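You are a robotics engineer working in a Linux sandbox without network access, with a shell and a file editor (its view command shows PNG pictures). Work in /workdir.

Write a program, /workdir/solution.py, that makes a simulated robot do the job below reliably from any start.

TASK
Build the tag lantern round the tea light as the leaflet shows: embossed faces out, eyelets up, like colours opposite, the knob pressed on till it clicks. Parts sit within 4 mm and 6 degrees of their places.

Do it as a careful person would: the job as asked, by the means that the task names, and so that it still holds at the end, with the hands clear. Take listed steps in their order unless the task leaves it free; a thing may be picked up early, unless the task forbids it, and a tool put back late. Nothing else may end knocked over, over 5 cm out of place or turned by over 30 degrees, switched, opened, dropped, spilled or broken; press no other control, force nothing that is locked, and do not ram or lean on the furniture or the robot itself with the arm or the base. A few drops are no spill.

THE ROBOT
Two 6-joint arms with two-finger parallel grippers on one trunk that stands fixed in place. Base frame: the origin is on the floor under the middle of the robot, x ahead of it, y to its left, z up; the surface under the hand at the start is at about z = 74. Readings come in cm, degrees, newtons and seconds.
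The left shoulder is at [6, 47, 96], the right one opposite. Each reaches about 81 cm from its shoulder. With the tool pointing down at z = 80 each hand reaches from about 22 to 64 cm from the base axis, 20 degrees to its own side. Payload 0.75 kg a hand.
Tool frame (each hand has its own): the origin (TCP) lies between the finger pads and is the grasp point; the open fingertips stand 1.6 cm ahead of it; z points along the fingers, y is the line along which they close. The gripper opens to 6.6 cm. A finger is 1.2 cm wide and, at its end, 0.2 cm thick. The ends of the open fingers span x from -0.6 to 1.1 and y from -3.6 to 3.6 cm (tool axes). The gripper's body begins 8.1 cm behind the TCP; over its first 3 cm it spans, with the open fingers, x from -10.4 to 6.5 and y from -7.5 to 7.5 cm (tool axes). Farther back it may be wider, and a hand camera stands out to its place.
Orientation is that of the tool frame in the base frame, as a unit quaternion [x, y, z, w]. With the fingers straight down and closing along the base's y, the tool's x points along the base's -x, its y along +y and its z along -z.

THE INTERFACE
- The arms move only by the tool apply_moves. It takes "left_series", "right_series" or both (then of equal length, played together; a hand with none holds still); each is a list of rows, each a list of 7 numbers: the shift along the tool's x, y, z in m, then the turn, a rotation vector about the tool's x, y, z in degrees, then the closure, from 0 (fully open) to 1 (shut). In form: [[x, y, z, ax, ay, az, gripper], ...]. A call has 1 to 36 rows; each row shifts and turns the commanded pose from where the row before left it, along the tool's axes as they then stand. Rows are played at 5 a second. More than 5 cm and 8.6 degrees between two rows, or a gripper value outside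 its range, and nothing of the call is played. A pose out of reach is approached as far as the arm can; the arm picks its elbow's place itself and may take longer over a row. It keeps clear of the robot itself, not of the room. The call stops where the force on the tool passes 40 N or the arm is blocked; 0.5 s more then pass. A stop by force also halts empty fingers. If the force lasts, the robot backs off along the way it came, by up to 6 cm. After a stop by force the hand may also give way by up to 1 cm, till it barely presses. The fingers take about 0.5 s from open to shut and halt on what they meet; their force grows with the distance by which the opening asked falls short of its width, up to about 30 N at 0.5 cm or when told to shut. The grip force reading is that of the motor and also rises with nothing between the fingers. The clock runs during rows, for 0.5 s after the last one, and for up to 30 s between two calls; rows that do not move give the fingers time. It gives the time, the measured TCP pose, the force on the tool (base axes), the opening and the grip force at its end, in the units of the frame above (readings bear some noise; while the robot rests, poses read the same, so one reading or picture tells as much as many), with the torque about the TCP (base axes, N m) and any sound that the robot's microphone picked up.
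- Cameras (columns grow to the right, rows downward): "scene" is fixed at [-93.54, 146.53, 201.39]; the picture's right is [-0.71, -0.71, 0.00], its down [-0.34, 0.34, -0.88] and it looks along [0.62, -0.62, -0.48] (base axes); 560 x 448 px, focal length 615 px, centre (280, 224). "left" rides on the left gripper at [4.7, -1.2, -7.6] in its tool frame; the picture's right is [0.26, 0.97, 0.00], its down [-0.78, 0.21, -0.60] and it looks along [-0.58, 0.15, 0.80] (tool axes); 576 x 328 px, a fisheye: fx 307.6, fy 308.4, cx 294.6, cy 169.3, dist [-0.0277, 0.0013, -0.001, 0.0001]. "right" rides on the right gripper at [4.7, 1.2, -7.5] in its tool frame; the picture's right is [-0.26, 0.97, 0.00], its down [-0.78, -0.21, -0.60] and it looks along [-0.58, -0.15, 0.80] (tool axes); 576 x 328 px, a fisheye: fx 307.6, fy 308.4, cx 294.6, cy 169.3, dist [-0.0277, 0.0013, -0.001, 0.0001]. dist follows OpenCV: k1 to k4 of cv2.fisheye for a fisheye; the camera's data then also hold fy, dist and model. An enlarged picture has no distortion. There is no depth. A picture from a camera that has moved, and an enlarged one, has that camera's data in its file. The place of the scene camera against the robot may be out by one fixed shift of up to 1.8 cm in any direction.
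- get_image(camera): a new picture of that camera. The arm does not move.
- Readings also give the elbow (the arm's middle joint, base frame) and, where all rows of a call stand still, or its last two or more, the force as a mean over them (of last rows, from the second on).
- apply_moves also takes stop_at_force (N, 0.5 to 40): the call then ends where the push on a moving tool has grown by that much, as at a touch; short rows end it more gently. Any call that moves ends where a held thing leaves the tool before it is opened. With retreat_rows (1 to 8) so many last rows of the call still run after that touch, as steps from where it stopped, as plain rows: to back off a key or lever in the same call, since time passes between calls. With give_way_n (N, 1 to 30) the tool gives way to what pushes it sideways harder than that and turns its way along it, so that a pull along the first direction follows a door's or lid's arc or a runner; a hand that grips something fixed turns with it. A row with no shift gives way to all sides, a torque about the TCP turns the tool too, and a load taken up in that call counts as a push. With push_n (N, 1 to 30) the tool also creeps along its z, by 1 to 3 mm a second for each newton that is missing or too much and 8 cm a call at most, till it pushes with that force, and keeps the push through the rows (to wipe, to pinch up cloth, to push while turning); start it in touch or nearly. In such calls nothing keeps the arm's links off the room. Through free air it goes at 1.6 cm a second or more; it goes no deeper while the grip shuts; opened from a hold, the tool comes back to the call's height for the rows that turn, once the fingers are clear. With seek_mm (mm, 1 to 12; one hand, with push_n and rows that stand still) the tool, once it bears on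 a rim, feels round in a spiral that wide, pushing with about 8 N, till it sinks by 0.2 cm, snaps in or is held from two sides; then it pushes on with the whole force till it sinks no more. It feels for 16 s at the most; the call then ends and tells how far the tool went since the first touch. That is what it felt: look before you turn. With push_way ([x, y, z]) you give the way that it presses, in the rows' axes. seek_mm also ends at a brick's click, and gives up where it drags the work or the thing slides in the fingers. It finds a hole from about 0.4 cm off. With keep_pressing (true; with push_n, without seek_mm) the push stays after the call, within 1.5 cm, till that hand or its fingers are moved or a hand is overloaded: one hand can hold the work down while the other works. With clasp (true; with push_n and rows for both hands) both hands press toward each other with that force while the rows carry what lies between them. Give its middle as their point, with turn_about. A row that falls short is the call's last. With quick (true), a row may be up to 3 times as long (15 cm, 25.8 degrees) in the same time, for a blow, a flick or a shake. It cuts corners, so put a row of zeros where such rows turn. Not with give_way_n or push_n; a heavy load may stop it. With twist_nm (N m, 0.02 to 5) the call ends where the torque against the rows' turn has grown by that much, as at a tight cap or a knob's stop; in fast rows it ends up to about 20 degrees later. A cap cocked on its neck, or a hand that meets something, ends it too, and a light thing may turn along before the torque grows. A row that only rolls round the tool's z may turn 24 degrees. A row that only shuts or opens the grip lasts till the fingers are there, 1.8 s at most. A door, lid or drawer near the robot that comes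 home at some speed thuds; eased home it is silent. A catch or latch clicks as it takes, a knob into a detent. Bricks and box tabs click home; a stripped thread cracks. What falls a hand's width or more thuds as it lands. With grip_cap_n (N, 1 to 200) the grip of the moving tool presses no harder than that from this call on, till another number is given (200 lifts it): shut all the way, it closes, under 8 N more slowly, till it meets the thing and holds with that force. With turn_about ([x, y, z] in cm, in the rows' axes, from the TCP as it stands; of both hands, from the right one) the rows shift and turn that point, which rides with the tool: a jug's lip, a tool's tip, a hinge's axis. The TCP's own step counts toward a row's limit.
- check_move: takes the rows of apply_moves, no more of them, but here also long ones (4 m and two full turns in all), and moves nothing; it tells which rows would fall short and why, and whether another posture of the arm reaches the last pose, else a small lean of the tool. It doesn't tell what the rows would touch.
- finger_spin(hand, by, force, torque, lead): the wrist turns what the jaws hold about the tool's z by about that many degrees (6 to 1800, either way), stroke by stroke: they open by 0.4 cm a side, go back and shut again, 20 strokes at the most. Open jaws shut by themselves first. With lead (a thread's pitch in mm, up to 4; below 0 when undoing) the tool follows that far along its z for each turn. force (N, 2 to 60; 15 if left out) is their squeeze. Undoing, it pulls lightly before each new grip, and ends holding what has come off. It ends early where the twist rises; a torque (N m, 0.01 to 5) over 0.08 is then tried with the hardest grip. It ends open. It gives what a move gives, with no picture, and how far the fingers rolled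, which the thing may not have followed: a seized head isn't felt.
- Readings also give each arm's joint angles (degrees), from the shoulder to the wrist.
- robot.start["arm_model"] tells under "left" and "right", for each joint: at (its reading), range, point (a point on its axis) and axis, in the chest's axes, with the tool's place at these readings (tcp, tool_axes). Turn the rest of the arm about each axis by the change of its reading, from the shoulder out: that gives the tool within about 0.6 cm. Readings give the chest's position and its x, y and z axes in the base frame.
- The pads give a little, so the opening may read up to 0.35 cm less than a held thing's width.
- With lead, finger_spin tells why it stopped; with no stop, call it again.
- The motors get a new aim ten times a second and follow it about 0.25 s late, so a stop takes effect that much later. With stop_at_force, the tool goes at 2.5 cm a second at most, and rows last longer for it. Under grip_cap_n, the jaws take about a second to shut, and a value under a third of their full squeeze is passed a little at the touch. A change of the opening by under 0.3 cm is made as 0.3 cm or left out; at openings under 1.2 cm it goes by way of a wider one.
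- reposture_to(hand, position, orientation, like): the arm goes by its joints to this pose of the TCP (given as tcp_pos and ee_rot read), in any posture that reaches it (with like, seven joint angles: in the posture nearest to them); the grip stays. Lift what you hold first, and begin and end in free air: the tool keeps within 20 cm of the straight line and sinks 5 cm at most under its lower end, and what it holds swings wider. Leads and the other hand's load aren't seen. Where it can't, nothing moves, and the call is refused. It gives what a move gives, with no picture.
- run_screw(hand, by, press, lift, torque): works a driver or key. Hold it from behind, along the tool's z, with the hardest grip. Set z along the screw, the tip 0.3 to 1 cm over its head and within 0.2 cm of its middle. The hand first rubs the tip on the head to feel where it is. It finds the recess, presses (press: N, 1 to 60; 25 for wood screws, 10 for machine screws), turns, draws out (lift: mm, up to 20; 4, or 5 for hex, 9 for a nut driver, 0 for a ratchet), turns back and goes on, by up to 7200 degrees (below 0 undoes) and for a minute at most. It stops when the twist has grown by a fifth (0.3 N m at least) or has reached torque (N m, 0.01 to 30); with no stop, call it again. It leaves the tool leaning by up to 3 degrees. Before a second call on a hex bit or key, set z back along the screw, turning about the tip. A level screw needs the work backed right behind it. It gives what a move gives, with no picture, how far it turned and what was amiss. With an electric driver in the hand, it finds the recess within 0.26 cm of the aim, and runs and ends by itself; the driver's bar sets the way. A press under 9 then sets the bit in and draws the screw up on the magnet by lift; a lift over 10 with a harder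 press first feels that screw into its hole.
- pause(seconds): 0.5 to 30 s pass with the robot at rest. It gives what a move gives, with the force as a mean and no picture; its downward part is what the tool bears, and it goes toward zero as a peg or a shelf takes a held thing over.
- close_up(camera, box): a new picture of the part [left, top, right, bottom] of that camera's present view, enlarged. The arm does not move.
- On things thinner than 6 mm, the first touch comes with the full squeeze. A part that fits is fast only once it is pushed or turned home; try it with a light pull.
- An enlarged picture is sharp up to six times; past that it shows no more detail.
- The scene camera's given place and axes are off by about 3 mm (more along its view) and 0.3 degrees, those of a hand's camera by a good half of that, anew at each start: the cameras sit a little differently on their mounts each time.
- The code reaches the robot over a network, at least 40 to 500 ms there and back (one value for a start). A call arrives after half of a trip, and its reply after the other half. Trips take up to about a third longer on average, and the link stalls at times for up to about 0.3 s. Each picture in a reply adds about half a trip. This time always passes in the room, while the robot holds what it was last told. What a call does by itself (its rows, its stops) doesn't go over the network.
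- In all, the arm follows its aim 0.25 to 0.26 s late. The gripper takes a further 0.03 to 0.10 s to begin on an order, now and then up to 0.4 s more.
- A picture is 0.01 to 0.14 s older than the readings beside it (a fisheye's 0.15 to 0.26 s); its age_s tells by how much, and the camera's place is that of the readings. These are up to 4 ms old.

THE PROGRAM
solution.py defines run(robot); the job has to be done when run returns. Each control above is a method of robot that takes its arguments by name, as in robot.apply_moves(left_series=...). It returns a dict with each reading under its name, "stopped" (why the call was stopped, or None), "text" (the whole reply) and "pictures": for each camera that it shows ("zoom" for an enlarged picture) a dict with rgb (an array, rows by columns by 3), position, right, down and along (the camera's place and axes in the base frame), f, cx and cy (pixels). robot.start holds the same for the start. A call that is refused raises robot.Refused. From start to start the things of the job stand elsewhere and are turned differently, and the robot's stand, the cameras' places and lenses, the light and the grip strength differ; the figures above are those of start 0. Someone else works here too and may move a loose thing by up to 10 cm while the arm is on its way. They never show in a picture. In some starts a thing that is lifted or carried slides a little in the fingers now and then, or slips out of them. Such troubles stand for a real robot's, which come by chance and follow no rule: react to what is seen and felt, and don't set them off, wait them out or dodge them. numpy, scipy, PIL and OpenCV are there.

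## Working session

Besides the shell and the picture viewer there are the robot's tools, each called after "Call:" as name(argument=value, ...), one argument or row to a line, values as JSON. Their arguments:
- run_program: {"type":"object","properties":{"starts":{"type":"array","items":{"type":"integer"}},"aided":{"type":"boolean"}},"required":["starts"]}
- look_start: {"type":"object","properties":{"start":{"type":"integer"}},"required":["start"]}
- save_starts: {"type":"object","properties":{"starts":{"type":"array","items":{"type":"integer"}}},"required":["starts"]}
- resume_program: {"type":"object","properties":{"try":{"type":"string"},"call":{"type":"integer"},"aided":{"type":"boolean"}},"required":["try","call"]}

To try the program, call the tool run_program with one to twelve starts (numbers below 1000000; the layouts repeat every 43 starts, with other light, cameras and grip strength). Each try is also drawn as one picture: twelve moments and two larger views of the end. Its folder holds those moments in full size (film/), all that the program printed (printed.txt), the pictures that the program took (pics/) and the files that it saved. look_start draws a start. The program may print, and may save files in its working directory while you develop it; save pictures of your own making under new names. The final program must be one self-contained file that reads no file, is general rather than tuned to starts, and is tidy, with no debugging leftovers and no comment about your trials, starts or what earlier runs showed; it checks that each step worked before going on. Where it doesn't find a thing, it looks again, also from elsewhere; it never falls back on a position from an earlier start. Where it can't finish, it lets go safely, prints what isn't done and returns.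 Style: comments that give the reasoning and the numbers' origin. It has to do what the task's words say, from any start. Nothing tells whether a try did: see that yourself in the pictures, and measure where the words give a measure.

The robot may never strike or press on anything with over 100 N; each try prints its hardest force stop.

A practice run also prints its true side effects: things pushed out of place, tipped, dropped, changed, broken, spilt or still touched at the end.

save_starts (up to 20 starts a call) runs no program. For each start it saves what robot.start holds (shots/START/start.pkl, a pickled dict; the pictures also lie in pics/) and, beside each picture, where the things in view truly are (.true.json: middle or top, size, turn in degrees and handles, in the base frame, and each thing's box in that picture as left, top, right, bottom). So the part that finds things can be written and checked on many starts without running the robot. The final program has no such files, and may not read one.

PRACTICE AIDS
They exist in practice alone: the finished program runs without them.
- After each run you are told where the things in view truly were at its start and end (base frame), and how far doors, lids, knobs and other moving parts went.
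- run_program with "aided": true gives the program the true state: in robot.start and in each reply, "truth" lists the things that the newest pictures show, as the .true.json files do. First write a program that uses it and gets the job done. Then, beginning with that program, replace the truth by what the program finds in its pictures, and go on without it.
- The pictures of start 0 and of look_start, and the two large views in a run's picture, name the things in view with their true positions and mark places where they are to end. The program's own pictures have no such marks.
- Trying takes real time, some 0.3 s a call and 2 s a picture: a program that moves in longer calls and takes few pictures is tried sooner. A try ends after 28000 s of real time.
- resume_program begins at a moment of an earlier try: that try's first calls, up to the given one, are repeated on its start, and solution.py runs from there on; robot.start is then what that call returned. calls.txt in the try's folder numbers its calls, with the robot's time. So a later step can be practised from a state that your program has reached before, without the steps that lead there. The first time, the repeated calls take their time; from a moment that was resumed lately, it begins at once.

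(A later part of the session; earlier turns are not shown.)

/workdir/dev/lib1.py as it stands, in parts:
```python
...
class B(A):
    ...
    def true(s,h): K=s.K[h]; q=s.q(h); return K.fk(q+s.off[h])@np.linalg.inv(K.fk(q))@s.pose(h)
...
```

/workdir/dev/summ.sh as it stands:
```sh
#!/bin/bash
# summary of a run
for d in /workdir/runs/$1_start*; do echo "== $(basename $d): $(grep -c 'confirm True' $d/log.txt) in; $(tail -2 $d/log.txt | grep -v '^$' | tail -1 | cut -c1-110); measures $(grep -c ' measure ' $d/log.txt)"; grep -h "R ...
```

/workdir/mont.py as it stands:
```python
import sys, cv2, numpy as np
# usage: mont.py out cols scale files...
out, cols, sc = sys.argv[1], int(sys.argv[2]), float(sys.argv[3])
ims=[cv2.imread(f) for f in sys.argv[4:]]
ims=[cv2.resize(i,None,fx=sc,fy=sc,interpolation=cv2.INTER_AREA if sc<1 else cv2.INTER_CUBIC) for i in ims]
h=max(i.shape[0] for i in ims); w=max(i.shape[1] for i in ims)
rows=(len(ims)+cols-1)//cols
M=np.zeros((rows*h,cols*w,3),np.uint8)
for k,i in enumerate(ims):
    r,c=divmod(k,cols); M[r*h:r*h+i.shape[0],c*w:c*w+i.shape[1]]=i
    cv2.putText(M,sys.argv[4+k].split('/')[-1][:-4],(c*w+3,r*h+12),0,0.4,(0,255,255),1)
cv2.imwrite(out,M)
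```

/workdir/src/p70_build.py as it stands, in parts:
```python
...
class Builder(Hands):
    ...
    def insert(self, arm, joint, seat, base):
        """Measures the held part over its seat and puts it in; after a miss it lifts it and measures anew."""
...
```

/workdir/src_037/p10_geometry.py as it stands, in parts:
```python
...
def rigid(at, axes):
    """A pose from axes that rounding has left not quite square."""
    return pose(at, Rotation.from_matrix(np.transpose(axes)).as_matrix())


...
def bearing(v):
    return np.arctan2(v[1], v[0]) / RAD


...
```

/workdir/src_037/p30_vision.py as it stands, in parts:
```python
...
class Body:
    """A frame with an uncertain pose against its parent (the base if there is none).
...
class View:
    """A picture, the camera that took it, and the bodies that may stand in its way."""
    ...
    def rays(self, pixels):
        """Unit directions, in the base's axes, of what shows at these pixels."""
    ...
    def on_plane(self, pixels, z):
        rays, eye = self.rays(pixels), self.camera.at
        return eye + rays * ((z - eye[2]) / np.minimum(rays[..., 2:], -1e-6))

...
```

```bash
cd /workdir; dev/summ.sh 039 150 4; cut -c1-200 runs/039_start201/log.txt | tail -45; awk '/checkpoint 05/{f=1} f' runs/039_start114/log.txt | cut -c1-250 | head -40
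```

```text
== 039_start101: 12 in;  978 1018s ALL DONE; measures 57
974:snap 
== 039_start113: 12 in; 1106 1115s ALL DONE; measures 69
1102:snap 
== 039_start114: 4 in; load.Trouble: the post could not be put in its place; measures 12
 303  291s !! RECOVER post Trouble('the right arm was held up on its way (None)') ['keep_trying:236', '<lambda>:224', 'place:261', 'insert:326', 'watc
 310  298s !! RECOVER post Trouble('the right arm was held up on its way (None)') ['keep_trying:236', '<lambda>:224', 'place:257', 'park:94', 'travel:
 318  312s !! RECOVER post Trouble('the left arm was held up on its way (None)') ['keep_trying:236', '<lambda>:224', 'place:261', 'insert:320', 'trave
 341  340s confirm False [ 0.24 -0.05 -0.23] [-1.1  0.2  7.4] [  0.55 756.  ] post at [31.47 -3.69 81.07] yaw -163 tilt 1.2 | err [-0.33  0.61 -1.83] 

== 039_start140: 12 in;  950  992s ALL DONE; measures 58
  99  107s !! RECOVER tea light Lost("the tea light isn't where it should be") ['keep_trying:236', '<lambda>:224', 'place:261', 'insert:332', 'measure
946:snap 
== 039_start182: 12 in;  999 1118s ALL DONE; measures 58
 846  965s plan NONE knob
 846  965s plan NONE knob
 869  993s !! RECOVER knob Lost("the knob isn't where it should be") ['keep_trying:236', '<lambda>:224', 'place:259', 'take:169']
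995:snap 
== 039_start201: 0 in; load.Trouble: the left arm was held up on its way (None); measures 0

== 039_start50: 12 in; 1251 1248s ALL DONE; measures 94
 243  230s !! RECOVER tea light Trouble("the tea light won't go in") ['keep_trying:236', '<lambda>:224', 'place:261', 'insert:339']
1151 1152s !! RECOVER roof Trouble("the roof won't go in") ['keep_trying:236', '<lambda>:224', 'place:261', 'insert:339']
1247:snap 
== 039_start53: 12 in;  948  936s ALL DONE; measures 54
 834  825s plan NONE knob
 834  825s plan NONE knob
944:snap 
== 039_start69: 12 in;  889 1042s ALL DONE; measures 54
885:snap 
== 039_start93: 12 in;  911  990s ALL DONE; measures 50
 714  771s !! RECOVER frame Slipped('the frame has slipped out of the fingers') ['keep_trying:236', '<lambda>:224', 'place:261', 'insert:320', 'travel
907:snap 
  10   10s   examine foot [39.5 -6.5] share 0.94
  13   13s   examine foot [40.5 -8.5] share 0.93
  16   17s   examine foot [39.  -8.5] share 0.93
  20   22s   examine foot [38.5 -9. ] share 0.96
  23   25s   examine foot [40.  -9.5] share 0.98
  26   29s   examine foot [39.  -8.5] share 0.96
  26   29s offsets [-0.28  0.11 -0.13  0.68 -1.02 -4.74] [ 0.62  0.46 -0.37 -2.11 -0.99 -0.32] misfit 1.2 foot at [39.52 -8.44 75.1 ] yaw 32 tilt 0.0 | err [ 0.42 -0.14  0.  ] yaw 1 true tilt 0
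  43   46s board [0.94, 0.88, 0.92, 0.85] post at [57.09  7.23 81.52] yaw -175 tilt 0.0 | err [ 0.49 -0.07  0.02] yaw 0 true tilt 0 post at [55.38 25.15 81.51] yaw -175 tilt 0.0 | err [ 0.38 -0.05  0.
  46   49s board [0.67, 0.66, 0.65, 0.51] tag at [ 48.64 -42.38  80.2 ] yaw -176 tilt 0.0 | err [ 0.54 -0.18  0.  ] yaw 1 true tilt 90 tag at [ 53.88 -31.    80.2 ] yaw -176 tilt 0.0 | err [ 0.48 -0.1
  49   53s   examine frame [41.5 26.5] share 0.93
  51   56s inspect True [  0.89 520.  ] frame at [41.55 26.66 75.87] yaw 17 tilt 13.8 | err [ 0.45 -0.14  0.07] yaw 1 true tilt 14
  54   60s   examine tea light [45. 50.] share 0.42
  54   60s inspect False [ 0.42 65.  ] tea light at [43.17 50.48 75.66] yaw -2 tilt 22.9 | err [-1.23 47.58 -0.94] yaw 35 true tilt 0
  57   63s   examine tea light [66.5  2. ] share 0.13
  57   63s inspect False [ 0.13 71.  ] tea light at [68.57  1.35 76.2 ] yaw -3 tilt 28.3 | err [24.17 -1.55 -0.4 ] yaw 34 true tilt 0
  59   66s !! travel the left arm was held up on its way (None)
  61   68s !! travel the left arm was held up on its way (None)
  61   68s Traceback (most recent call last):
  File "solution.py", line 35, in run
    c=Builder(robot); c.build(); c.clear_hands(); log('ALL DONE')
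                      ~~~~~~~^^
  File "/workdir/src/p70_build.py", line 39, in build
    self.survey()
    ~~~~~~~~~~~^^
  File "/workdir/src/p55_survey.py", line 89, in survey
    self.find(self.left, self.tea_light, left)
    ~~~~~~~~~^^^^^^^^^^^^^^^^^^^^^^^^^^^^^^^^^
  File "/workdir/src/p55_survey.py", line 234, in find
    score = patches(views or self.overlook(arm, again), look.test, look.width, [look.height], self.things)
                             ~~~~~~~~~~~~~^^^^^^^^^^^^
  File "/workdir/dev/dev.py", line 31, in w
    r=f(self,*a,**k); g(self,r,*a,**k); return r
  File "/workdir/src/p55_survey.py", line 177, in overlook
    self.travel(arm, tool((x, y * side, 101), swing * side, -12 + 8 * again * (abs(y) < 15)), 3)
    ~~~~~~~~~~~^^^^^^^^^^^^^^^^^^^^^^^^^^^^^^^^^^^^^^^^^^^^^^^^^^^^^^^^^^^^^^^^^^^^^^^^^^^^^^^^^
  File "/workdir/dev/dev.py", line 135, in w
    try: return f(self,*a,**k)
                ~^^^^^^^^^^^^^
  File "/workdir/src/p50_cell.py", line 113, in travel
    return arm.follow(pace(route[::-1] if attempt % 2 else route))
           ~~~~~~~~~~^^^^^^^^^^^^^^^^^^^^^^^^^^^^^^^^^^^^^^^^^^^^^
  File "/workdir/src/p40_arm.py", line 235, in follow
    raise Trouble(f"the {self.side} arm was held up on its way ({reply['stopped']})")
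load.Trouble: the left arm was held up on its way (None)

 283  263s == checkpoint 05
 283  263s plan left post pick lean 20 toward -89 x [-0.01  0.94 -0.34] seat lean 20 toward 10 x [-0.93 -0.16 -0.34] [31.76 -3.63 74.6 ] tilt 0 q [  5.  34.  90.  26.  53. -99.] [ 71.  51.  59. -20.  64.  87.]
 283  263s plan left post pick lean 20 toward -89 x [-0.01  0.94 -0.34] seat lean 20 toward 10 x [-0.93 -0.16 -0.34] [31.76 -3.63 74.6 ] tilt 0 q [  5.  34.  90.  26.  53. -99.] [ 71.  51.  59. -20.  64.  87.]
 290  270s   at grip [  0.89 455.  ] post at [52.28 36.64 81.47] yaw -179 tilt 0.2 | err [-1.02  1.14 -0.03] yaw 1 true tilt 0
 295  272s   settled [ 0.74 -0.46  0.84] mm
 296  273s took [  0.25 455.  ] open 1.55 F [4.2, -0.5, 0.6] post at [52.33 36.59 81.55] yaw -180 tilt 0.2 | err [-1.07  1.09  0.05] yaw 1 true tilt 1
 297  273s   touchy line miss [-0.11  0.04 -0.38  0.26  0.59  0.07] F [0.1, 0.1, -4.2] 
 303  291s !! travel the right arm was held up on its way (None)
 303  291s !! RECOVER post Trouble('the right arm was held up on its way (None)') ['keep_trying:236', '<lambda>:224', 'place:261', 'insert:326', 'watch:305', 'travel:113', 'follow:235']
 303  291s == checkpoint rec303
 304  291s   touchy line miss [-0.    0.01 -3.01  0.   -0.   -0.  ] F [-1.0, 0.5, 1.4] 
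 305  292s   touchy line miss [-0.15  0.3  -3.79  0.87  0.41  0.15] F [-2.0, 4.2, -1.4] 
 306  293s   touchy line miss [ 0.09 -0.16 -3.09 -0.21 -0.13 -0.04] F [0.6, -3.6, 1.9] 
 307  294s   touchy line miss [-0.01  0.11 -3.01  0.37  0.52  0.31] F [-3.6, 10.3, 0.4] 
 308  295s   touchy line miss [ 0.11 -0.09 -3.05 -0.2  -0.01 -0.15] F [0.8, -1.5, 1.7] 
 308  295s plan left post pick lean 20 toward 13 x [-0.92 -0.16 -0.34] seat lean 20 toward -80 x [-0.16  0.93 -0.34] [31.76 -3.63 74.6 ] tilt 0 q [ 70.  50.  58. -20.  67.  87.] [ 61.  41.  78.  11.  39. -26.]
 310  298s !! travel the right arm was held up on its way (None)
 310  298s !! RECOVER post Trouble('the right arm was held up on its way (None)') ['keep_trying:236', '<lambda>:224', 'place:257', 'park:94', 'travel:113', 'follow:235']
 310  298s == checkpoint rec310
 311  299s   touchy line miss [ 0.1  -0.05 -3.06 -0.07 -0.25 -0.13] F [1.2, 0.4, 1.8] 
 312  300s   touchy line miss [ 0.02  0.02 -3.03  0.    0.   -0.  ] F [1.3, 0.1, 2.5] 
 313  301s   touchy line miss [ 0.03 -0.05 -3.02 -0.03  0.11  0.12] F [-0.9, 5.4, 2.7] 
 314  302s   touchy line miss [ 0.07 -0.07 -3.05 -0.22 -0.02 -0.04] F [-2.4, 5.2, 2.6] 
 315  303s   touchy line miss [ 0.09 -0.15 -3.04 -0.43 -0.27 -0.09] F [0.5, 1.0, 3.5] 
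 315  303s plan left post pick lean 20 toward 11 x [-0.92 -0.17 -0.35] seat lean 20 toward -80 x [-0.16  0.93 -0.34] [31.76 -3.63 74.6 ] tilt 0 q [ 70.  50.  58. -20.  67.  87.] [ 61.  41.  78.  11.  39. -26.]
 318  312s !! travel the left arm was held up on its way (None)
 318  312s !! RECOVER post Trouble('the left arm was held up on its way (None)') ['keep_trying:236', '<lambda>:224', 'place:261', 'insert:320', 'travel:96', 'follow:235']
 318  312s == checkpoint rec318
 319  313s   touchy line miss [-0.26  0.36 -0.14  0.47 -0.01 -0.25] F [0.3, -1.0, -4.0] 
 320  314s   touchy line miss [-0.3   0.36 -0.28  0.5   0.38 -0.64] F [0.3, -0.7, -4.3] 
 320  314s plan left post pick lean 18 toward -83 x [-0.16  0.94 -0.31] seat lean 20 toward -80 x [-0.16  0.93 -0.34] [31.76 -3.63 74.6 ] tilt 0 q [ 61.  35.  77.  10.  48. -25.] [ 61.  41.  78.  11.  39. -26.]
 326  324s   side 0.86 foot at [35.3  -6.16 75.1 ] yaw 10 tilt 0.0 | err [-0.2   0.74  0.  ] yaw 1 true tilt 0
 328  326s   measure rel [-0.37 -0.    1.06] [-0.   0.8  3.1] own/side 0.60/317 0.55/204 sup [0.95, 0.7, 0.77, 0.85, 0.58] pads [0.19 0.04 0.02] [-1.4  0.3 -2.9] tops []
 331  328s   side 0.88 foot at [35.3  -6.17 75.1 ] yaw 10 tilt 0.0 | err [-0.2   0.73  0.  ] yaw 1 true tilt 0
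 333  330s   measure rel [-0.14  0.17  0.65] [ 7.9  8.3 -1.7] own/side 0.59/305 0.63/222 sup [0.92, 0.74, 0.86, 0.84, 0.6] pads [ 0.14  0.   -0.11] [-1.3  0.4 -1.5] tops []
 334  331s   settled [-0.34  0.2   0.06] mm
 335  334s   touchy line miss [-0.43 -0.18  0.14 -0.1   0.14 -0.35] F [-4.3, 6.4, 0.9] 
 339  337s   side 0.83 foot at [35.35 -6.14 75.1 ] yaw 10 tilt 0.0 | err [-0.15  0.76  0.  ] yaw 1 true tilt 0
 341  340s confirm False [ 0.24 -0.05 -0.23] [-1.1  0.2  7.4] [  0.55 756.  ] post at [31.47 -3.69 81.07] yaw -163 tilt 1.2 | err [-0.33  0.61 -1.83] yaw -2 true tilt 5
 341  340s plan left post pick lean 19 toward -72 x [-0.28  0.9  -0.32] seat lean 20 toward -80 x [-0.16  0.93 -0.34] [31.71 -3.57 74.6 ] tilt 0 q [ 63.  41.  78.   6.  39. -14.] [ 61.  41.  78.  11.  39. -26.]
```

```bash
cd /workdir; awk '$1>=297 && $1<=320' runs/039_start114/moves.txt | cut -c1-520; echo; awk '$1>=55' runs/039_start201/moves.txt | cut -c1-520
```

```text
297 apply_moves left 5 {} t 495.9 [53.4, 35.78, 83.91] q [5.1, 32.3, 0.0, 89.0, 24.7, 56.6, -97.6] F [0.1, 0.1, -4.2] op 1.53  []
298 apply_moves left 2 {} t 496.9 [53.22, 35.76, 84.57] q [5.1, 31.7, 0.0, 88.7, 24.4, 58.0, -97.2] F [-0.6, 0.6, -3.4] op 1.53  []
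299 apply_moves left 36 {} t 505.1 [33.92, -2.3, 96.12] q [66.0, 40.7, 0.0, 48.7, -15.8, 83.9, 65.7] F [-3.9, 9.5, -2.4] op 1.53  []
300 apply_moves left 16 {} t 508.9 [31.42, -5.36, 85.95] q [70.5, 47.3, 0.0, 56.8, -20.4, 69.1, 85.7] F [0.1, -0.8, 1.5] op 1.53  []
301 apply_moves left 3 {} t 510.1 [31.23, -5.25, 83.89] q [70.5, 48.7, 0.0, 58.2, -20.4, 66.9, 86.7] F [-0.2, -0.6, 1.8] op 1.53  []
302 apply_moves right 36 {} t 519.5 [26.36, -12.87, 111.0] q [68.6, 12.7, 0.0, 66.3, -20.0, 108.0, 39.5] F [-2.1, -6.1, -3.3] op 4.25  []
303 apply_moves right 29 {} t 525.2 [17.44, -3.99, 96.89] q [87.2, 24.0, 0.0, 79.0, -27.8, 88.1, 63.9] F [-0.6, 6.9, 1.2] op 4.25  ['right hand out of reach, approached as far as the arm can: row 25 (row 25: the arm would meet the other arm; short by 0.9 cm and 0.0 degrees)']
304 apply_moves left 5 {} t 526.0 [31.26, -5.1, 83.58] q [70.5, 48.8, 0.0, 58.4, -20.3, 66.8, 86.8] F [-1.0, 0.5, 1.4] op 1.53  ['left hand out of reach, approached as far as the arm can: row 1 (row 1: the arm would meet the other arm; short by 2.4 cm and 2.0 degrees)']
305 apply_moves left 5 {} t 527.6 [31.12, -4.8, 82.77] q [70.5, 49.5, 0.0, 58.7, -20.3, 67.0, 86.9] F [-2.0, 4.2, -1.4] op 1.53  []
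306 apply_moves left 5 {} t 529.2 [31.21, -4.96, 82.68] q [70.4, 49.7, 0.0, 58.5, -20.3, 66.6, 86.9] F [0.6, -3.6, 1.9] op 1.53  []
307 apply_moves left 5 {} t 530.8 [31.21, -4.85, 82.66] q [70.3, 50.0, 0.0, 57.9, -19.9, 67.5, 86.6] F [-3.6, 10.3, 0.4] op 1.53  []
308 apply_moves left 5 {} t 532.4 [31.32, -4.94, 82.62] q [70.2, 50.1, 0.0, 57.8, -19.9, 67.2, 86.6] F [0.8, -1.5, 1.7] op 1.53  []
309 apply_moves right 36 {} t 534.9 [18.56, -4.94, 102.81] q [85.4, 21.4, 0.0, 71.5, -27.4, 97.5, 57.9] F [0.9, 8.4, 0.6] op 4.25  ['right hand out of reach, approached as far as the arm can: row 9 (row 9: the arm would meet the other arm; short by 0.4 cm and 0.0 degrees)']
310 apply_moves right 12 {} t 537.1 [19.23, -6.6, 101.57] q [84.3, 16.9, 0.0, 80.4, -27.2, 91.2, 58.5] F [0.3, 7.2, 0.7] op 4.25  ['right hand out of reach, approached as far as the arm can: row 8 (row 8: the arm would meet the other arm; short by 1.1 cm and 0.0 degrees)']
311 apply_moves left 5 {} t 538.7 [31.36, -4.9, 82.57] q [70.2, 50.1, 0.0, 57.8, -19.9, 67.2, 86.7] F [1.2, 0.4, 1.8] op 1.53  []
312 apply_moves left 5 {} t 540.3 [31.38, -4.88, 82.54] q [70.2, 50.1, 0.0, 57.9, -19.9, 67.1, 86.7] F [1.3, 0.1, 2.5] op 1.53  []
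313 apply_moves left 5 {} t 541.9 [31.41, -4.93, 82.52] q [70.2, 50.2, 0.0, 57.8, -19.9, 67.0, 86.7] F [-0.9, 5.4, 2.7] op 1.53  []
314 apply_moves left 5 {} t 543.5 [31.48, -5.0, 82.48] q [70.1, 50.3, 0.0, 57.6, -19.9, 66.9, 86.7] F [-2.4, 5.2, 2.6] op 1.53  []
315 apply_moves left 5 {} t 545.0 [31.57, -5.15, 82.45] q [70.1, 50.4, 0.0, 57.6, -20.0, 66.4, 86.8] F [0.5, 1.0, 3.5] op 1.53  []
316 apply_moves right 36 {} t 552.9 [31.33, -39.91, 104.88] q [13.7, -16.6, 0.0, 109.7, 2.4, 89.3, -3.5] F [3.9, 2.3, 2.3] op 4.25  []
317 apply_moves right 5 {} t 554.5 [31.02, -40.81, 104.76] q [11.4, -17.8, 0.0, 111.0, 3.3, 88.9, -5.7] F [3.4, 2.5, 1.3] op 4.25  []
318 apply_moves left 25 {} t 560.1 [31.66, -4.69, 81.34] q [61.1, 41.5, 0.0, 78.0, 11.2, 39.9, -25.5] F [4.3, -6.5, -0.4] op 1.53  []
319 apply_moves left 5 {} t 561.7 [31.36, -4.33, 84.2] q [61.2, 38.2, 0.0, 77.8, 10.3, 43.7, -24.7] F [0.3, -1.0, -4.0] op 1.53  []
320 apply_moves left 5 {} t 563.3 [31.03, -3.97, 86.92] q [61.2, 35.3, 0.0, 77.2, 10.1, 47.8, -24.6] F [0.3, -0.7, -4.3] op 1.53  []

55 apply_moves right 3 {} t 123.5 [31.35, -39.77, 105.11] q [14.3, -17.5, 0.0, 110.0, 2.1, 88.3, -4.6] F [-4.3, -1.2, -2.5] op 6.6  []
56 apply_moves left 34 {} t 131.2 [54.39, 5.64, 95.68] q [38.7, 42.6, 0.0, 48.5, 6.6, 62.3, 78.6] F [-8.7, 8.0, -1.5] op 6.6  []
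58 apply_moves right 3 {} t 133.0 [31.41, -39.73, 105.15] q [14.4, -17.4, 0.0, 109.9, 2.1, 88.2, -4.8] F [2.0, 0.9, 3.1] op 6.6  []
59 apply_moves left 33 {} t 140.5 [57.96, 45.74, 86.8] q [2.9, 28.9, 0.0, 87.5, -5.2, 48.0, 26.2] F [-0.1, -17.4, 11.3] op 6.34  []
60 apply_moves right 3 {} t 141.8 [31.33, -39.71, 105.03] q [14.4, -17.4, 0.0, 110.1, 2.2, 88.3, -4.4] F [-2.5, -1.2, -2.8] op 6.6  []
61 apply_moves left 28 {} t 148.2 [43.37, 12.18, 99.01] q [42.6, 39.9, 0.0, 43.1, 0.9, 104.2, 28.6] F [-7.2, 6.9, -2.3] op 6.6  []
```

View /workdir/runs/039_start201/film.png

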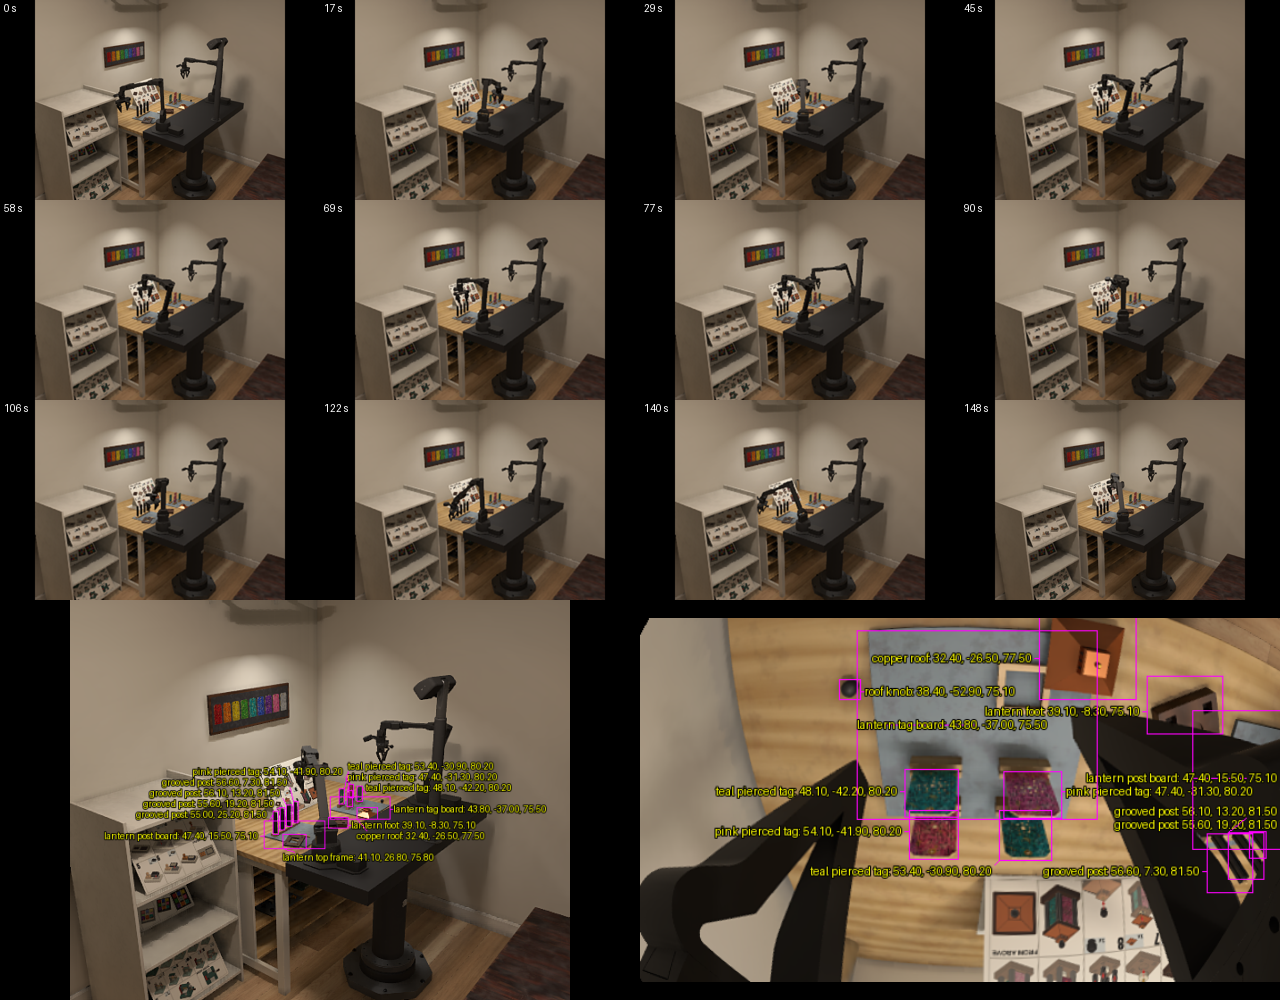

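```bash
cd /workdir; grep -l "out of reach" runs/0[23]*/moves.txt | while read f; do echo $f $(grep -c "out of reach" $f) $(grep -m1 -o "row [0-9]*: [a-z ]*" $f); done; grep -l "held up" runs/03*/log.txt; python mont.py /tmp/m.png 8 0.5 $(for i in $(seq 0 31); do ls shots/$i/pics/*scene.png | head -1; done)
```

```text
runs/027_start10/moves.txt 1 row 3: the arm would meet the other arm
runs/032_start23/moves.txt 2 row 4: joint
runs/039_start114/moves.txt 4 row 25: the arm would meet the other arm
runs/039_start114/log.txt
runs/039_start201/log.txt
```

View /tmp/m.png

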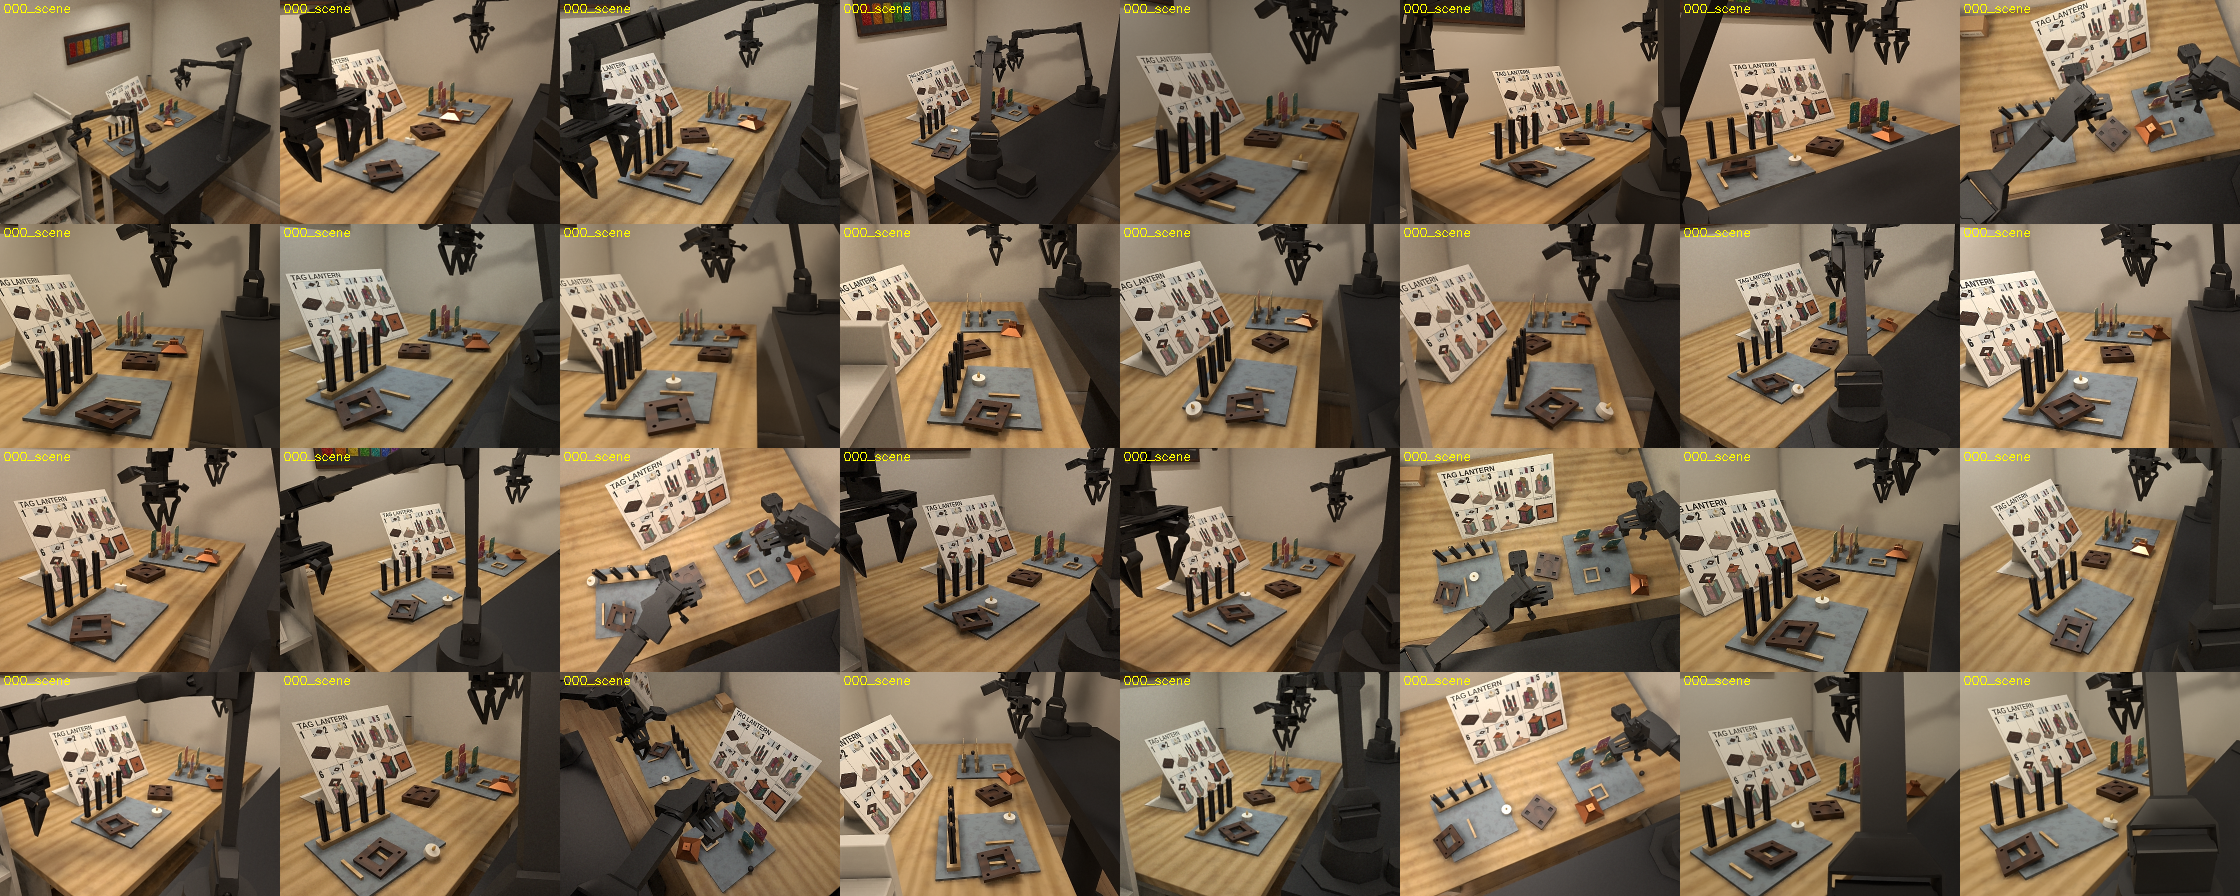

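```bash
cd /workdir; ls runs/039_start201/pics/*left.png | tr '\n' ' '; python mont.py /tmp/m.png 3 1 $(ls runs/039_start201/pics/*left.png | sed -n '1p;6,8p') start0/pics/000_left.png start0/pics/000_scene.png; cat start0/pics/000_scene.json | head -c 600; python - <<'E'
import glob,json,numpy as np
for i in range(32):
    S={}
    for f in glob.glob(f'shots/{i}/pics/*.true.json'):
        d=json.load(open(f))
        for t in (d if isinstance(d,list) else d.get('things',[])):
            if any(k in t['name'] for k in ('board','leaflet','tea','frame','knob','roof')): S[t['name'].replace('lantern ','')]=t['centre'][:2]
    print(i,S)
E
```

```text
runs/039_start201/pics/000_left.png runs/039_start201/pics/001_left.png runs/039_start201/pics/006_left.png runs/039_start201/pics/011_left.png runs/039_start201/pics/015_left.png runs/039_start201/pics/019_left.png runs/039_start201/pics/037_left.png runs/039_start201/pics/040_left.png runs/039_start201/pics/043_left.png {"position": [-93.54, 146.53, 201.39], "right": [-0.7068, -0.7074, 0.0], "down": [-0.339, 0.3387, -0.8777], "along": [0.6209, -0.6204, -0.4792], "f": 615.4, "cx": 280.0, "cy": 224.0, "age_s": 0.049}0 {'battery tea light': [33.1, 18.2], 'teal pierced tag': [55.0, -28.0], 'top frame': [44.7, 21.8], 'copper roof': [41.0, -21.5], 'roof knob': [52.1, -34.2], 'tag board': [45.0, -33.5], 'inking leaflet': [68.0, 86.0]}
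1 {'battery tea light': [51.9, 12.1], 'teal pierced tag': [60.0, -23.0], 'top frame': [48.7, 34.2], 'copper roof': [47.6, -16.9], 'roof knob': [47.5, -43.1], 'tag board': [50.0, -28.5]}
2 {'battery tea light': [39.8, 12.5], 'teal pierced tag': [54.7, -20.4], 'top frame': [46.8, 29.5], 'copper roof': [34.1, -16.1], 'roof knob': [44.0, -43.1], 'tag board': [45.2, -26.7], 'inking leaflet': [68.1, 91.0]}
3 {'battery tea light': [48.3, 18.5], 'teal pierced tag': [54.8, -21.9], 'top frame': [38.5, 35.4], 'copper roof': [30.8, -33.3], 'roof knob': [40.9, -31.8], 'tag board': [45.0, -27.7], 'post board': [48.0, 23.4]}
4 {'battery tea light': [34.0, 12.8], 'teal pierced tag': [54.7, -22.3], 'top frame': [48.5, 31.7], 'copper roof': [30.3, -19.5], 'roof knob': [40.0, -29.0], 'tag board': [44.2, -26.9], 'post board': [47.5, 25.9]}
5 {'battery tea light': [50.5, 10.0], 'teal pierced tag': [60.3, -25.4], 'top frame': [49.1, 28.1], 'copper roof': [37.0, -41.5], 'roof knob': [46.4, -35.5], 'tag board': [50.5, -31.3], 'inking leaflet': [73.1, 86.0]}
6 {'battery tea light': [39.1, 11.1], 'teal pierced tag': [53.4, -24.5], 'top frame': [44.8, 25.7], 'copper roof': [37.2, -26.3], 'roof knob': [51.8, -47.2], 'tag board': [43.7, -30.5], 'post board': [45.0, 21.5]}
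7 {'battery tea light': [47.2, 12.3], 'teal pierced tag': [48.7, -20.8], 'top frame': [41.2, 39.7], 'copper roof': [33.6, -16.3], 'roof knob': [35.1, -29.3], 'tag board': [39.1, -27.0], 'post board': [40.0, 26.5], 'leaflet': [71.4, -2.6]}
8 {'battery tea light': [57.3, 16.8], 'teal pierced tag': [55.7, -22.6], 'top frame': [40.8, 32.3], 'copper roof': [34.1, -16.4], 'roof knob': [46.2, -32.1], 'post board': [44.4, 23.1], 'tag board': [45.6, -28.0]}
9 {'battery tea light': [59.3, 32.2], 'teal pierced tag': [55.0, -23.0], 'top frame': [43.4, 38.0], 'copper roof': [35.0, -16.7], 'roof knob': [43.6, -29.7], 'tag board': [45.0, -28.5], 'post board': [45.0, 26.5]}
10 {'battery tea light': [45.5, 23.1], 'teal pierced tag': [55.0, -23.0], 'top frame': [42.4, 37.7], 'copper roof': [33.8, -32.2], 'roof knob': [42.0, -48.1], 'tag board': [45.0, -28.5], 'post board': [48.1, 25.3], 'leaflet': [76.7, -5.0]}
11 {'battery tea light': [48.5, 17.7], 'teal pierced tag': [54.4, -27.6], 'top frame': [45.9, 32.0], 'copper roof': [35.4, -19.6], 'roof knob': [44.7, -42.3], 'tag board': [44.6, -33.5], 'post board': [46.1, 21.4]}
12 {'battery tea light': [54.1, 40.7], 'teal pierced tag': [54.2, -19.6], 'top frame': [42.4, 36.7], 'copper roof': [32.0, -22.0], 'roof knob': [46.3, -35.7], 'tag board': [44.7, -25.9], 'post board': [45.0, 26.5], 'leaflet': [75.0, 5.5]}
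13 {'battery tea light': [30.7, 28.4], 'teal pierced tag': [54.4, -27.8], 'top frame': [43.3, 28.0], 'copper roof': [32.8, -32.6], 'roof knob': [40.2, -41.3], 'post board': [44.3, 17.5], 'tag board': [44.4, -33.2]}
14 {'battery tea light': [33.8, 32.7], 'teal pierced tag': [55.8, -23.5], 'top frame': [44.0, 34.4], 'copper roof': [30.7, -34.2], 'roof knob': [41.7, -39.5], 'tag board': [45.5, -28.4], 'post board': [47.2, 25.9]}
15 {'battery tea light': [47.7, 21.7], 'teal pierced tag': [55.2, -22.9], 'top frame': [46.9, 34.0], 'copper roof': [30.8, -25.9], 'roof knob': [46.2, -35.1], 'tag board': [45.2, -28.5], 'post board': [46.9, 25.9]}
16 {'battery tea light': [53.7, 12.2], 'teal pierced tag': [59.4, -20.6], 'top frame': [47.1, 34.2], 'copper roof': [38.3, -26.3], 'roof knob': [51.3, -29.9], 'post board': [50.0, 26.5], 'tag board': [49.9, -26.8], 'leaflet': [78.6, 1.3]}
17 {'battery tea light': [34.7, 16.4], 'teal pierced tag': [53.6, -27.3], 'top frame': [41.8, 31.9], 'copper roof': [36.8, -46.1], 'roof knob': [44.1, -36.1], 'tag board': [43.7, -33.0], 'inking leaflet': [68.1, 86.0]}
18 {'battery tea light': [58.5, 35.3], 'teal pierced tag': [54.4, -21.4], 'top frame': [41.1, 28.4], 'copper roof': [35.9, -41.8], 'roof knob': [42.3, -35.2], 'tag board': [45.3, -28.1], 'post board': [47.0, 23.3]}
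19 {'battery tea light': [45.2, 25.5], 'teal pierced tag': [55.5, -21.7], 'top frame': [43.4, 36.8], 'copper roof': [30.9, -36.4], 'roof knob': [40.6, -29.4], 'tag board': [45.4, -27.0]}
20 {'battery tea light': [53.5, 10.2], 'teal pierced tag': [60.0, -28.0], 'top frame': [50.2, 22.3], 'copper roof': [35.3, -45.3], 'roof knob': [45.1, -37.4], 'tag board': [50.0, -33.5]}
21 {'battery tea light': [45.9, 23.5], 'teal pierced tag': [55.0, -23.0], 'top frame': [40.6, 34.8], 'copper roof': [31.5, -42.8], 'roof knob': [39.7, -30.8], 'tag board': [45.0, -28.5], 'post board': [47.1, 25.3]}
22 {'battery tea light': [45.3, 13.5], 'teal pierced tag': [54.3, -19.7], 'top frame': [45.7, 28.9], 'copper roof': [32.9, -33.9], 'roof knob': [51.4, -37.8], 'tag board': [44.9, -26.2], 'post board': [45.7, 23.4]}
23 {'battery tea light': [53.5, 13.7], 'teal pierced tag': [50.0, -23.0], 'top frame': [38.0, 38.0], 'copper roof': [30.8, -16.6], 'roof knob': [44.7, -45.9], 'tag board': [40.0, -28.5], 'post board': [41.8, 26.1]}
24 {'battery tea light': [44.2, 11.2], 'teal pierced tag': [57.8, -26.1], 'top frame': [50.5, 26.7], 'copper roof': [37.3, -25.4], 'roof knob': [47.8, -37.8], 'tag board': [49.4, -33.9], 'inking leaflet': [73.1, 86.0]}
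25 {'battery tea light': [33.5, 21.0], 'teal pierced tag': [55.0, -23.0], 'top frame': [42.4, 29.9], 'copper roof': [33.2, -25.4], 'roof knob': [51.7, -40.4], 'tag board': [45.0, -28.5], 'post board': [48.3, 25.6]}
26 {'battery tea light': [43.5, 12.6], 'teal pierced tag': [60.0, -21.3], 'top frame': [49.4, 32.1], 'copper roof': [35.5, -21.9], 'roof knob': [50.9, -40.2], 'tag board': [50.3, -27.4], 'post board': [49.3, 24.7]}
27 {'battery tea light': [36.8, 15.9], 'teal pierced tag': [52.1, -22.7], 'top frame': [42.3, 34.7], 'copper roof': [31.9, -14.0], 'roof knob': [47.9, -43.2], 'tag board': [42.2, -28.3], 'post board': [45.6, 24.4]}
28 {'battery tea light': [44.3, 21.6], 'teal pierced tag': [52.0, -19.7], 'top frame': [42.6, 32.1], 'copper roof': [35.7, -14.6], 'roof knob': [49.9, -38.5], 'tag board': [43.2, -26.9], 'post board': [45.0, 26.5]}
29 {'battery tea light': [44.4, 2.9], 'teal pierced tag': [53.4, -30.9], 'top frame': [41.1, 26.8], 'copper roof': [32.4, -26.5], 'roof knob': [38.4, -52.9], 'tag board': [43.8, -37.0], 'inking leaflet': [68.1, 81.0]}
30 {'battery tea light': [46.4, 14.7], 'teal pierced tag': [53.8, -19.9], 'top frame': [42.4, 28.6], 'copper roof': [30.3, -34.3], 'roof knob': [47.6, -43.4], 'tag board': [44.1, -26.0], 'post board': [47.9, 26.7], 'leaflet': [75.4, -2.1]}
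31 {'battery tea light': [33.3, 14.9], 'teal pierced tag': [55.0, -23.0], 'top frame': [43.0, 38.2], 'copper roof': [31.2, -20.7], 'roof knob': [50.3, -40.1], 'tag board': [45.0, -28.5], 'post board': [45.6, 26.1]}
```

View /tmp/m.png

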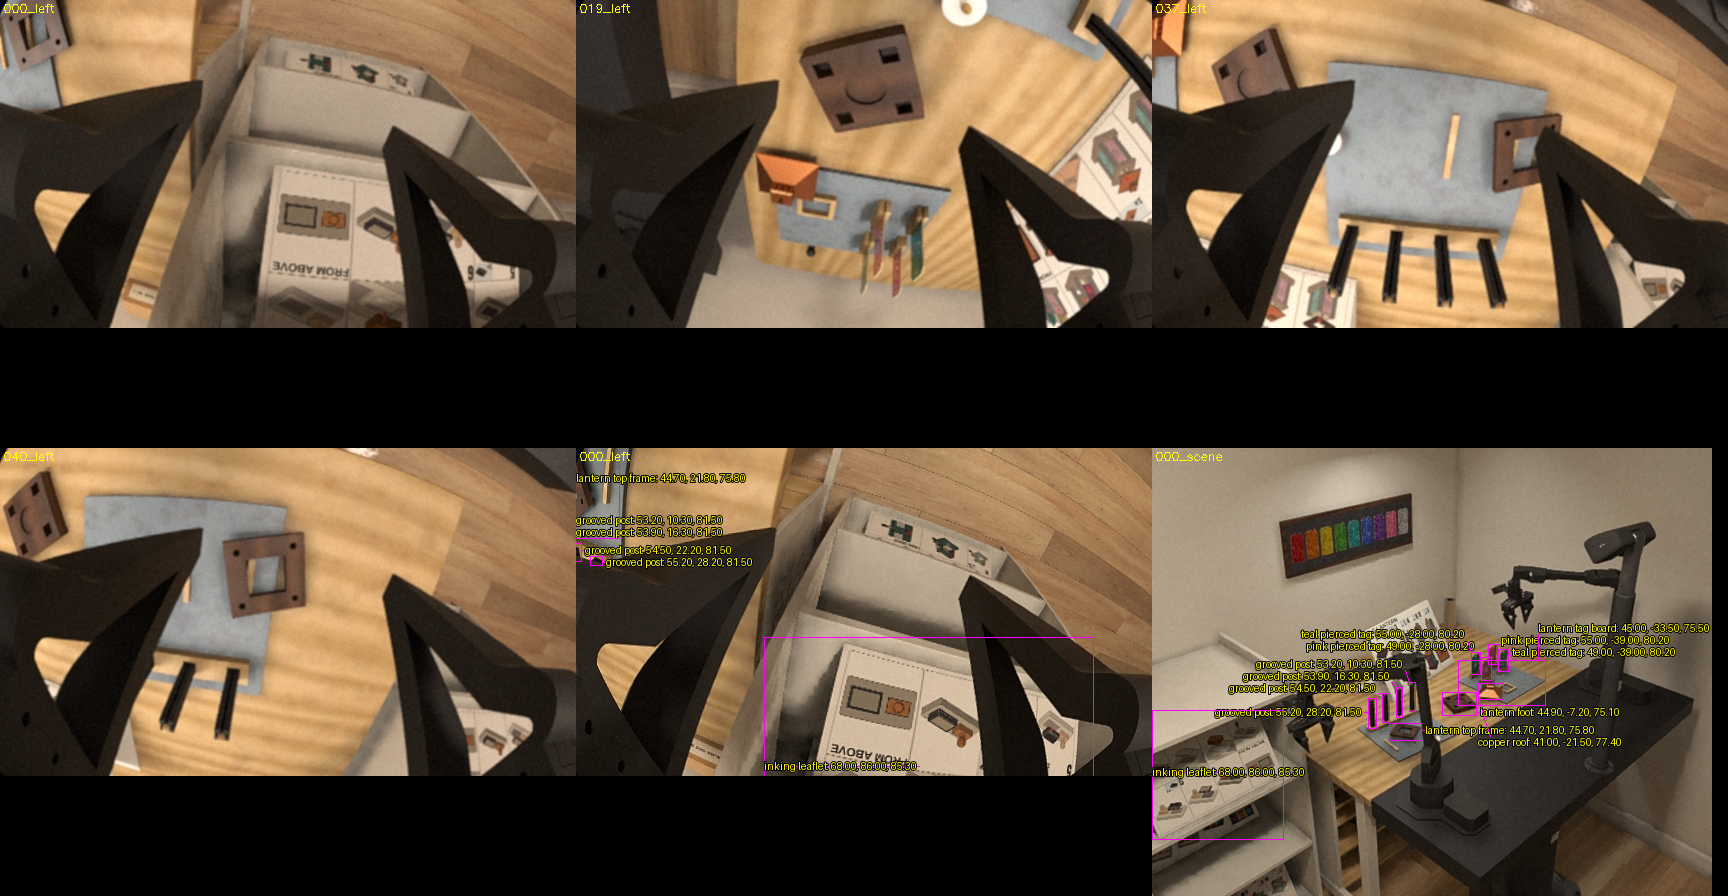

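```bash
cd /workdir/dev; cat > /tmp/t.py <<'E'
import sys; sys.path.insert(0,'/workdir/dev')
from load import *
import json
def view(p):
    d=json.load(open(p+'.json')); d['rgb']=cv2.imread(p+'.png')[...,::-1]
    return View(d,Body(rigid(d['position'],[d[k] for k in('right','down','along')])))
v=view('/workdir/runs/039_start201/pics/000_left'); print(v.camera.at)
print('floor corner',v.on_plane(np.array([[265,35.]]),0), 'table edge',v.on_plane(np.array([[195,30.],[185,150],[160,270]]),74))
r=v.rays(np.array([[265,35.],[235,100],[205,190],[165,300]])); print([bearing(x) for x in r], r)
v=view('/workdir/start0/pics/000_left'); print(v.camera.at)
print('floor corner',v.on_plane(np.array([[275,48.]]),0), 'table edge',v.on_plane(np.array([[212,20.],[205,100],[180,260]]),74))
s=view('/workdir/start0/pics/000_scene')
for z in (100,105,110,115,120): print(z,s.on_plane(np.array([[118,219.],[68,186]]),z))
print(s.on_plane(np.array([[218,356.]]),74))
v=view('/workdir/runs/039_start201/pics/019_left'); print('right edge',v.on_plane(np.array([[180,260.],[400,290],[162,50]]),74))
E
python /tmp/t.py; rm -f log.txt moves.txt; cd ..; python - <<'E'
import cv2
a=cv2.imread('start0/pics/000_scene.png')[150:448,0:260]; cv2.imwrite('/tmp/m.png',cv2.resize(a,None,fx=3,fy=3))
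E
```

```text
[ 35.34  58.42 105.34]
floor corner [[55.57 53.26  0.  ]] table edge [[42.24 49.54 74.  ]
 [57.24 50.05 74.  ]
 [85.4  45.5  74.  ]]
[np.float64(-14.30448765088145), np.float64(-12.813664615532447), np.float64(-10.681889102858463), np.float64(-11.61929769205901)] [[ 0.19 -0.05 -0.98]
 [ 0.4  -0.09 -0.91]
 [ 0.66 -0.12 -0.74]
 [ 0.88 -0.18 -0.44]]
[ 33.46  62.51 102.24]
floor corner [[57.32 61.64  0.  ]] table edge [[38.62 55.92 74.  ]
 [46.86 56.56 74.  ]
 [74.56 54.56 74.  ]]
100 [[ 80.37  52.69 100.  ]
 [117.66  51.68 100.  ]]
105 [[ 71.79  57.32 105.  ]
 [107.25  56.36 105.  ]]
110 [[ 63.21  61.95 110.  ]
 [ 96.83  61.03 110.  ]]
115 [[ 54.64  66.57 115.  ]
 [ 86.42  65.71 115.  ]]
120 [[ 46.06  71.2  120.  ]
 [ 76.    70.39 120.  ]]
[[24.67 55.59 74.  ]]
right edge [[ 30.08 -66.34  74.  ]
 [ 88.81 -57.28  74.  ]
 [ 25.71  -8.61  74.  ]]
```

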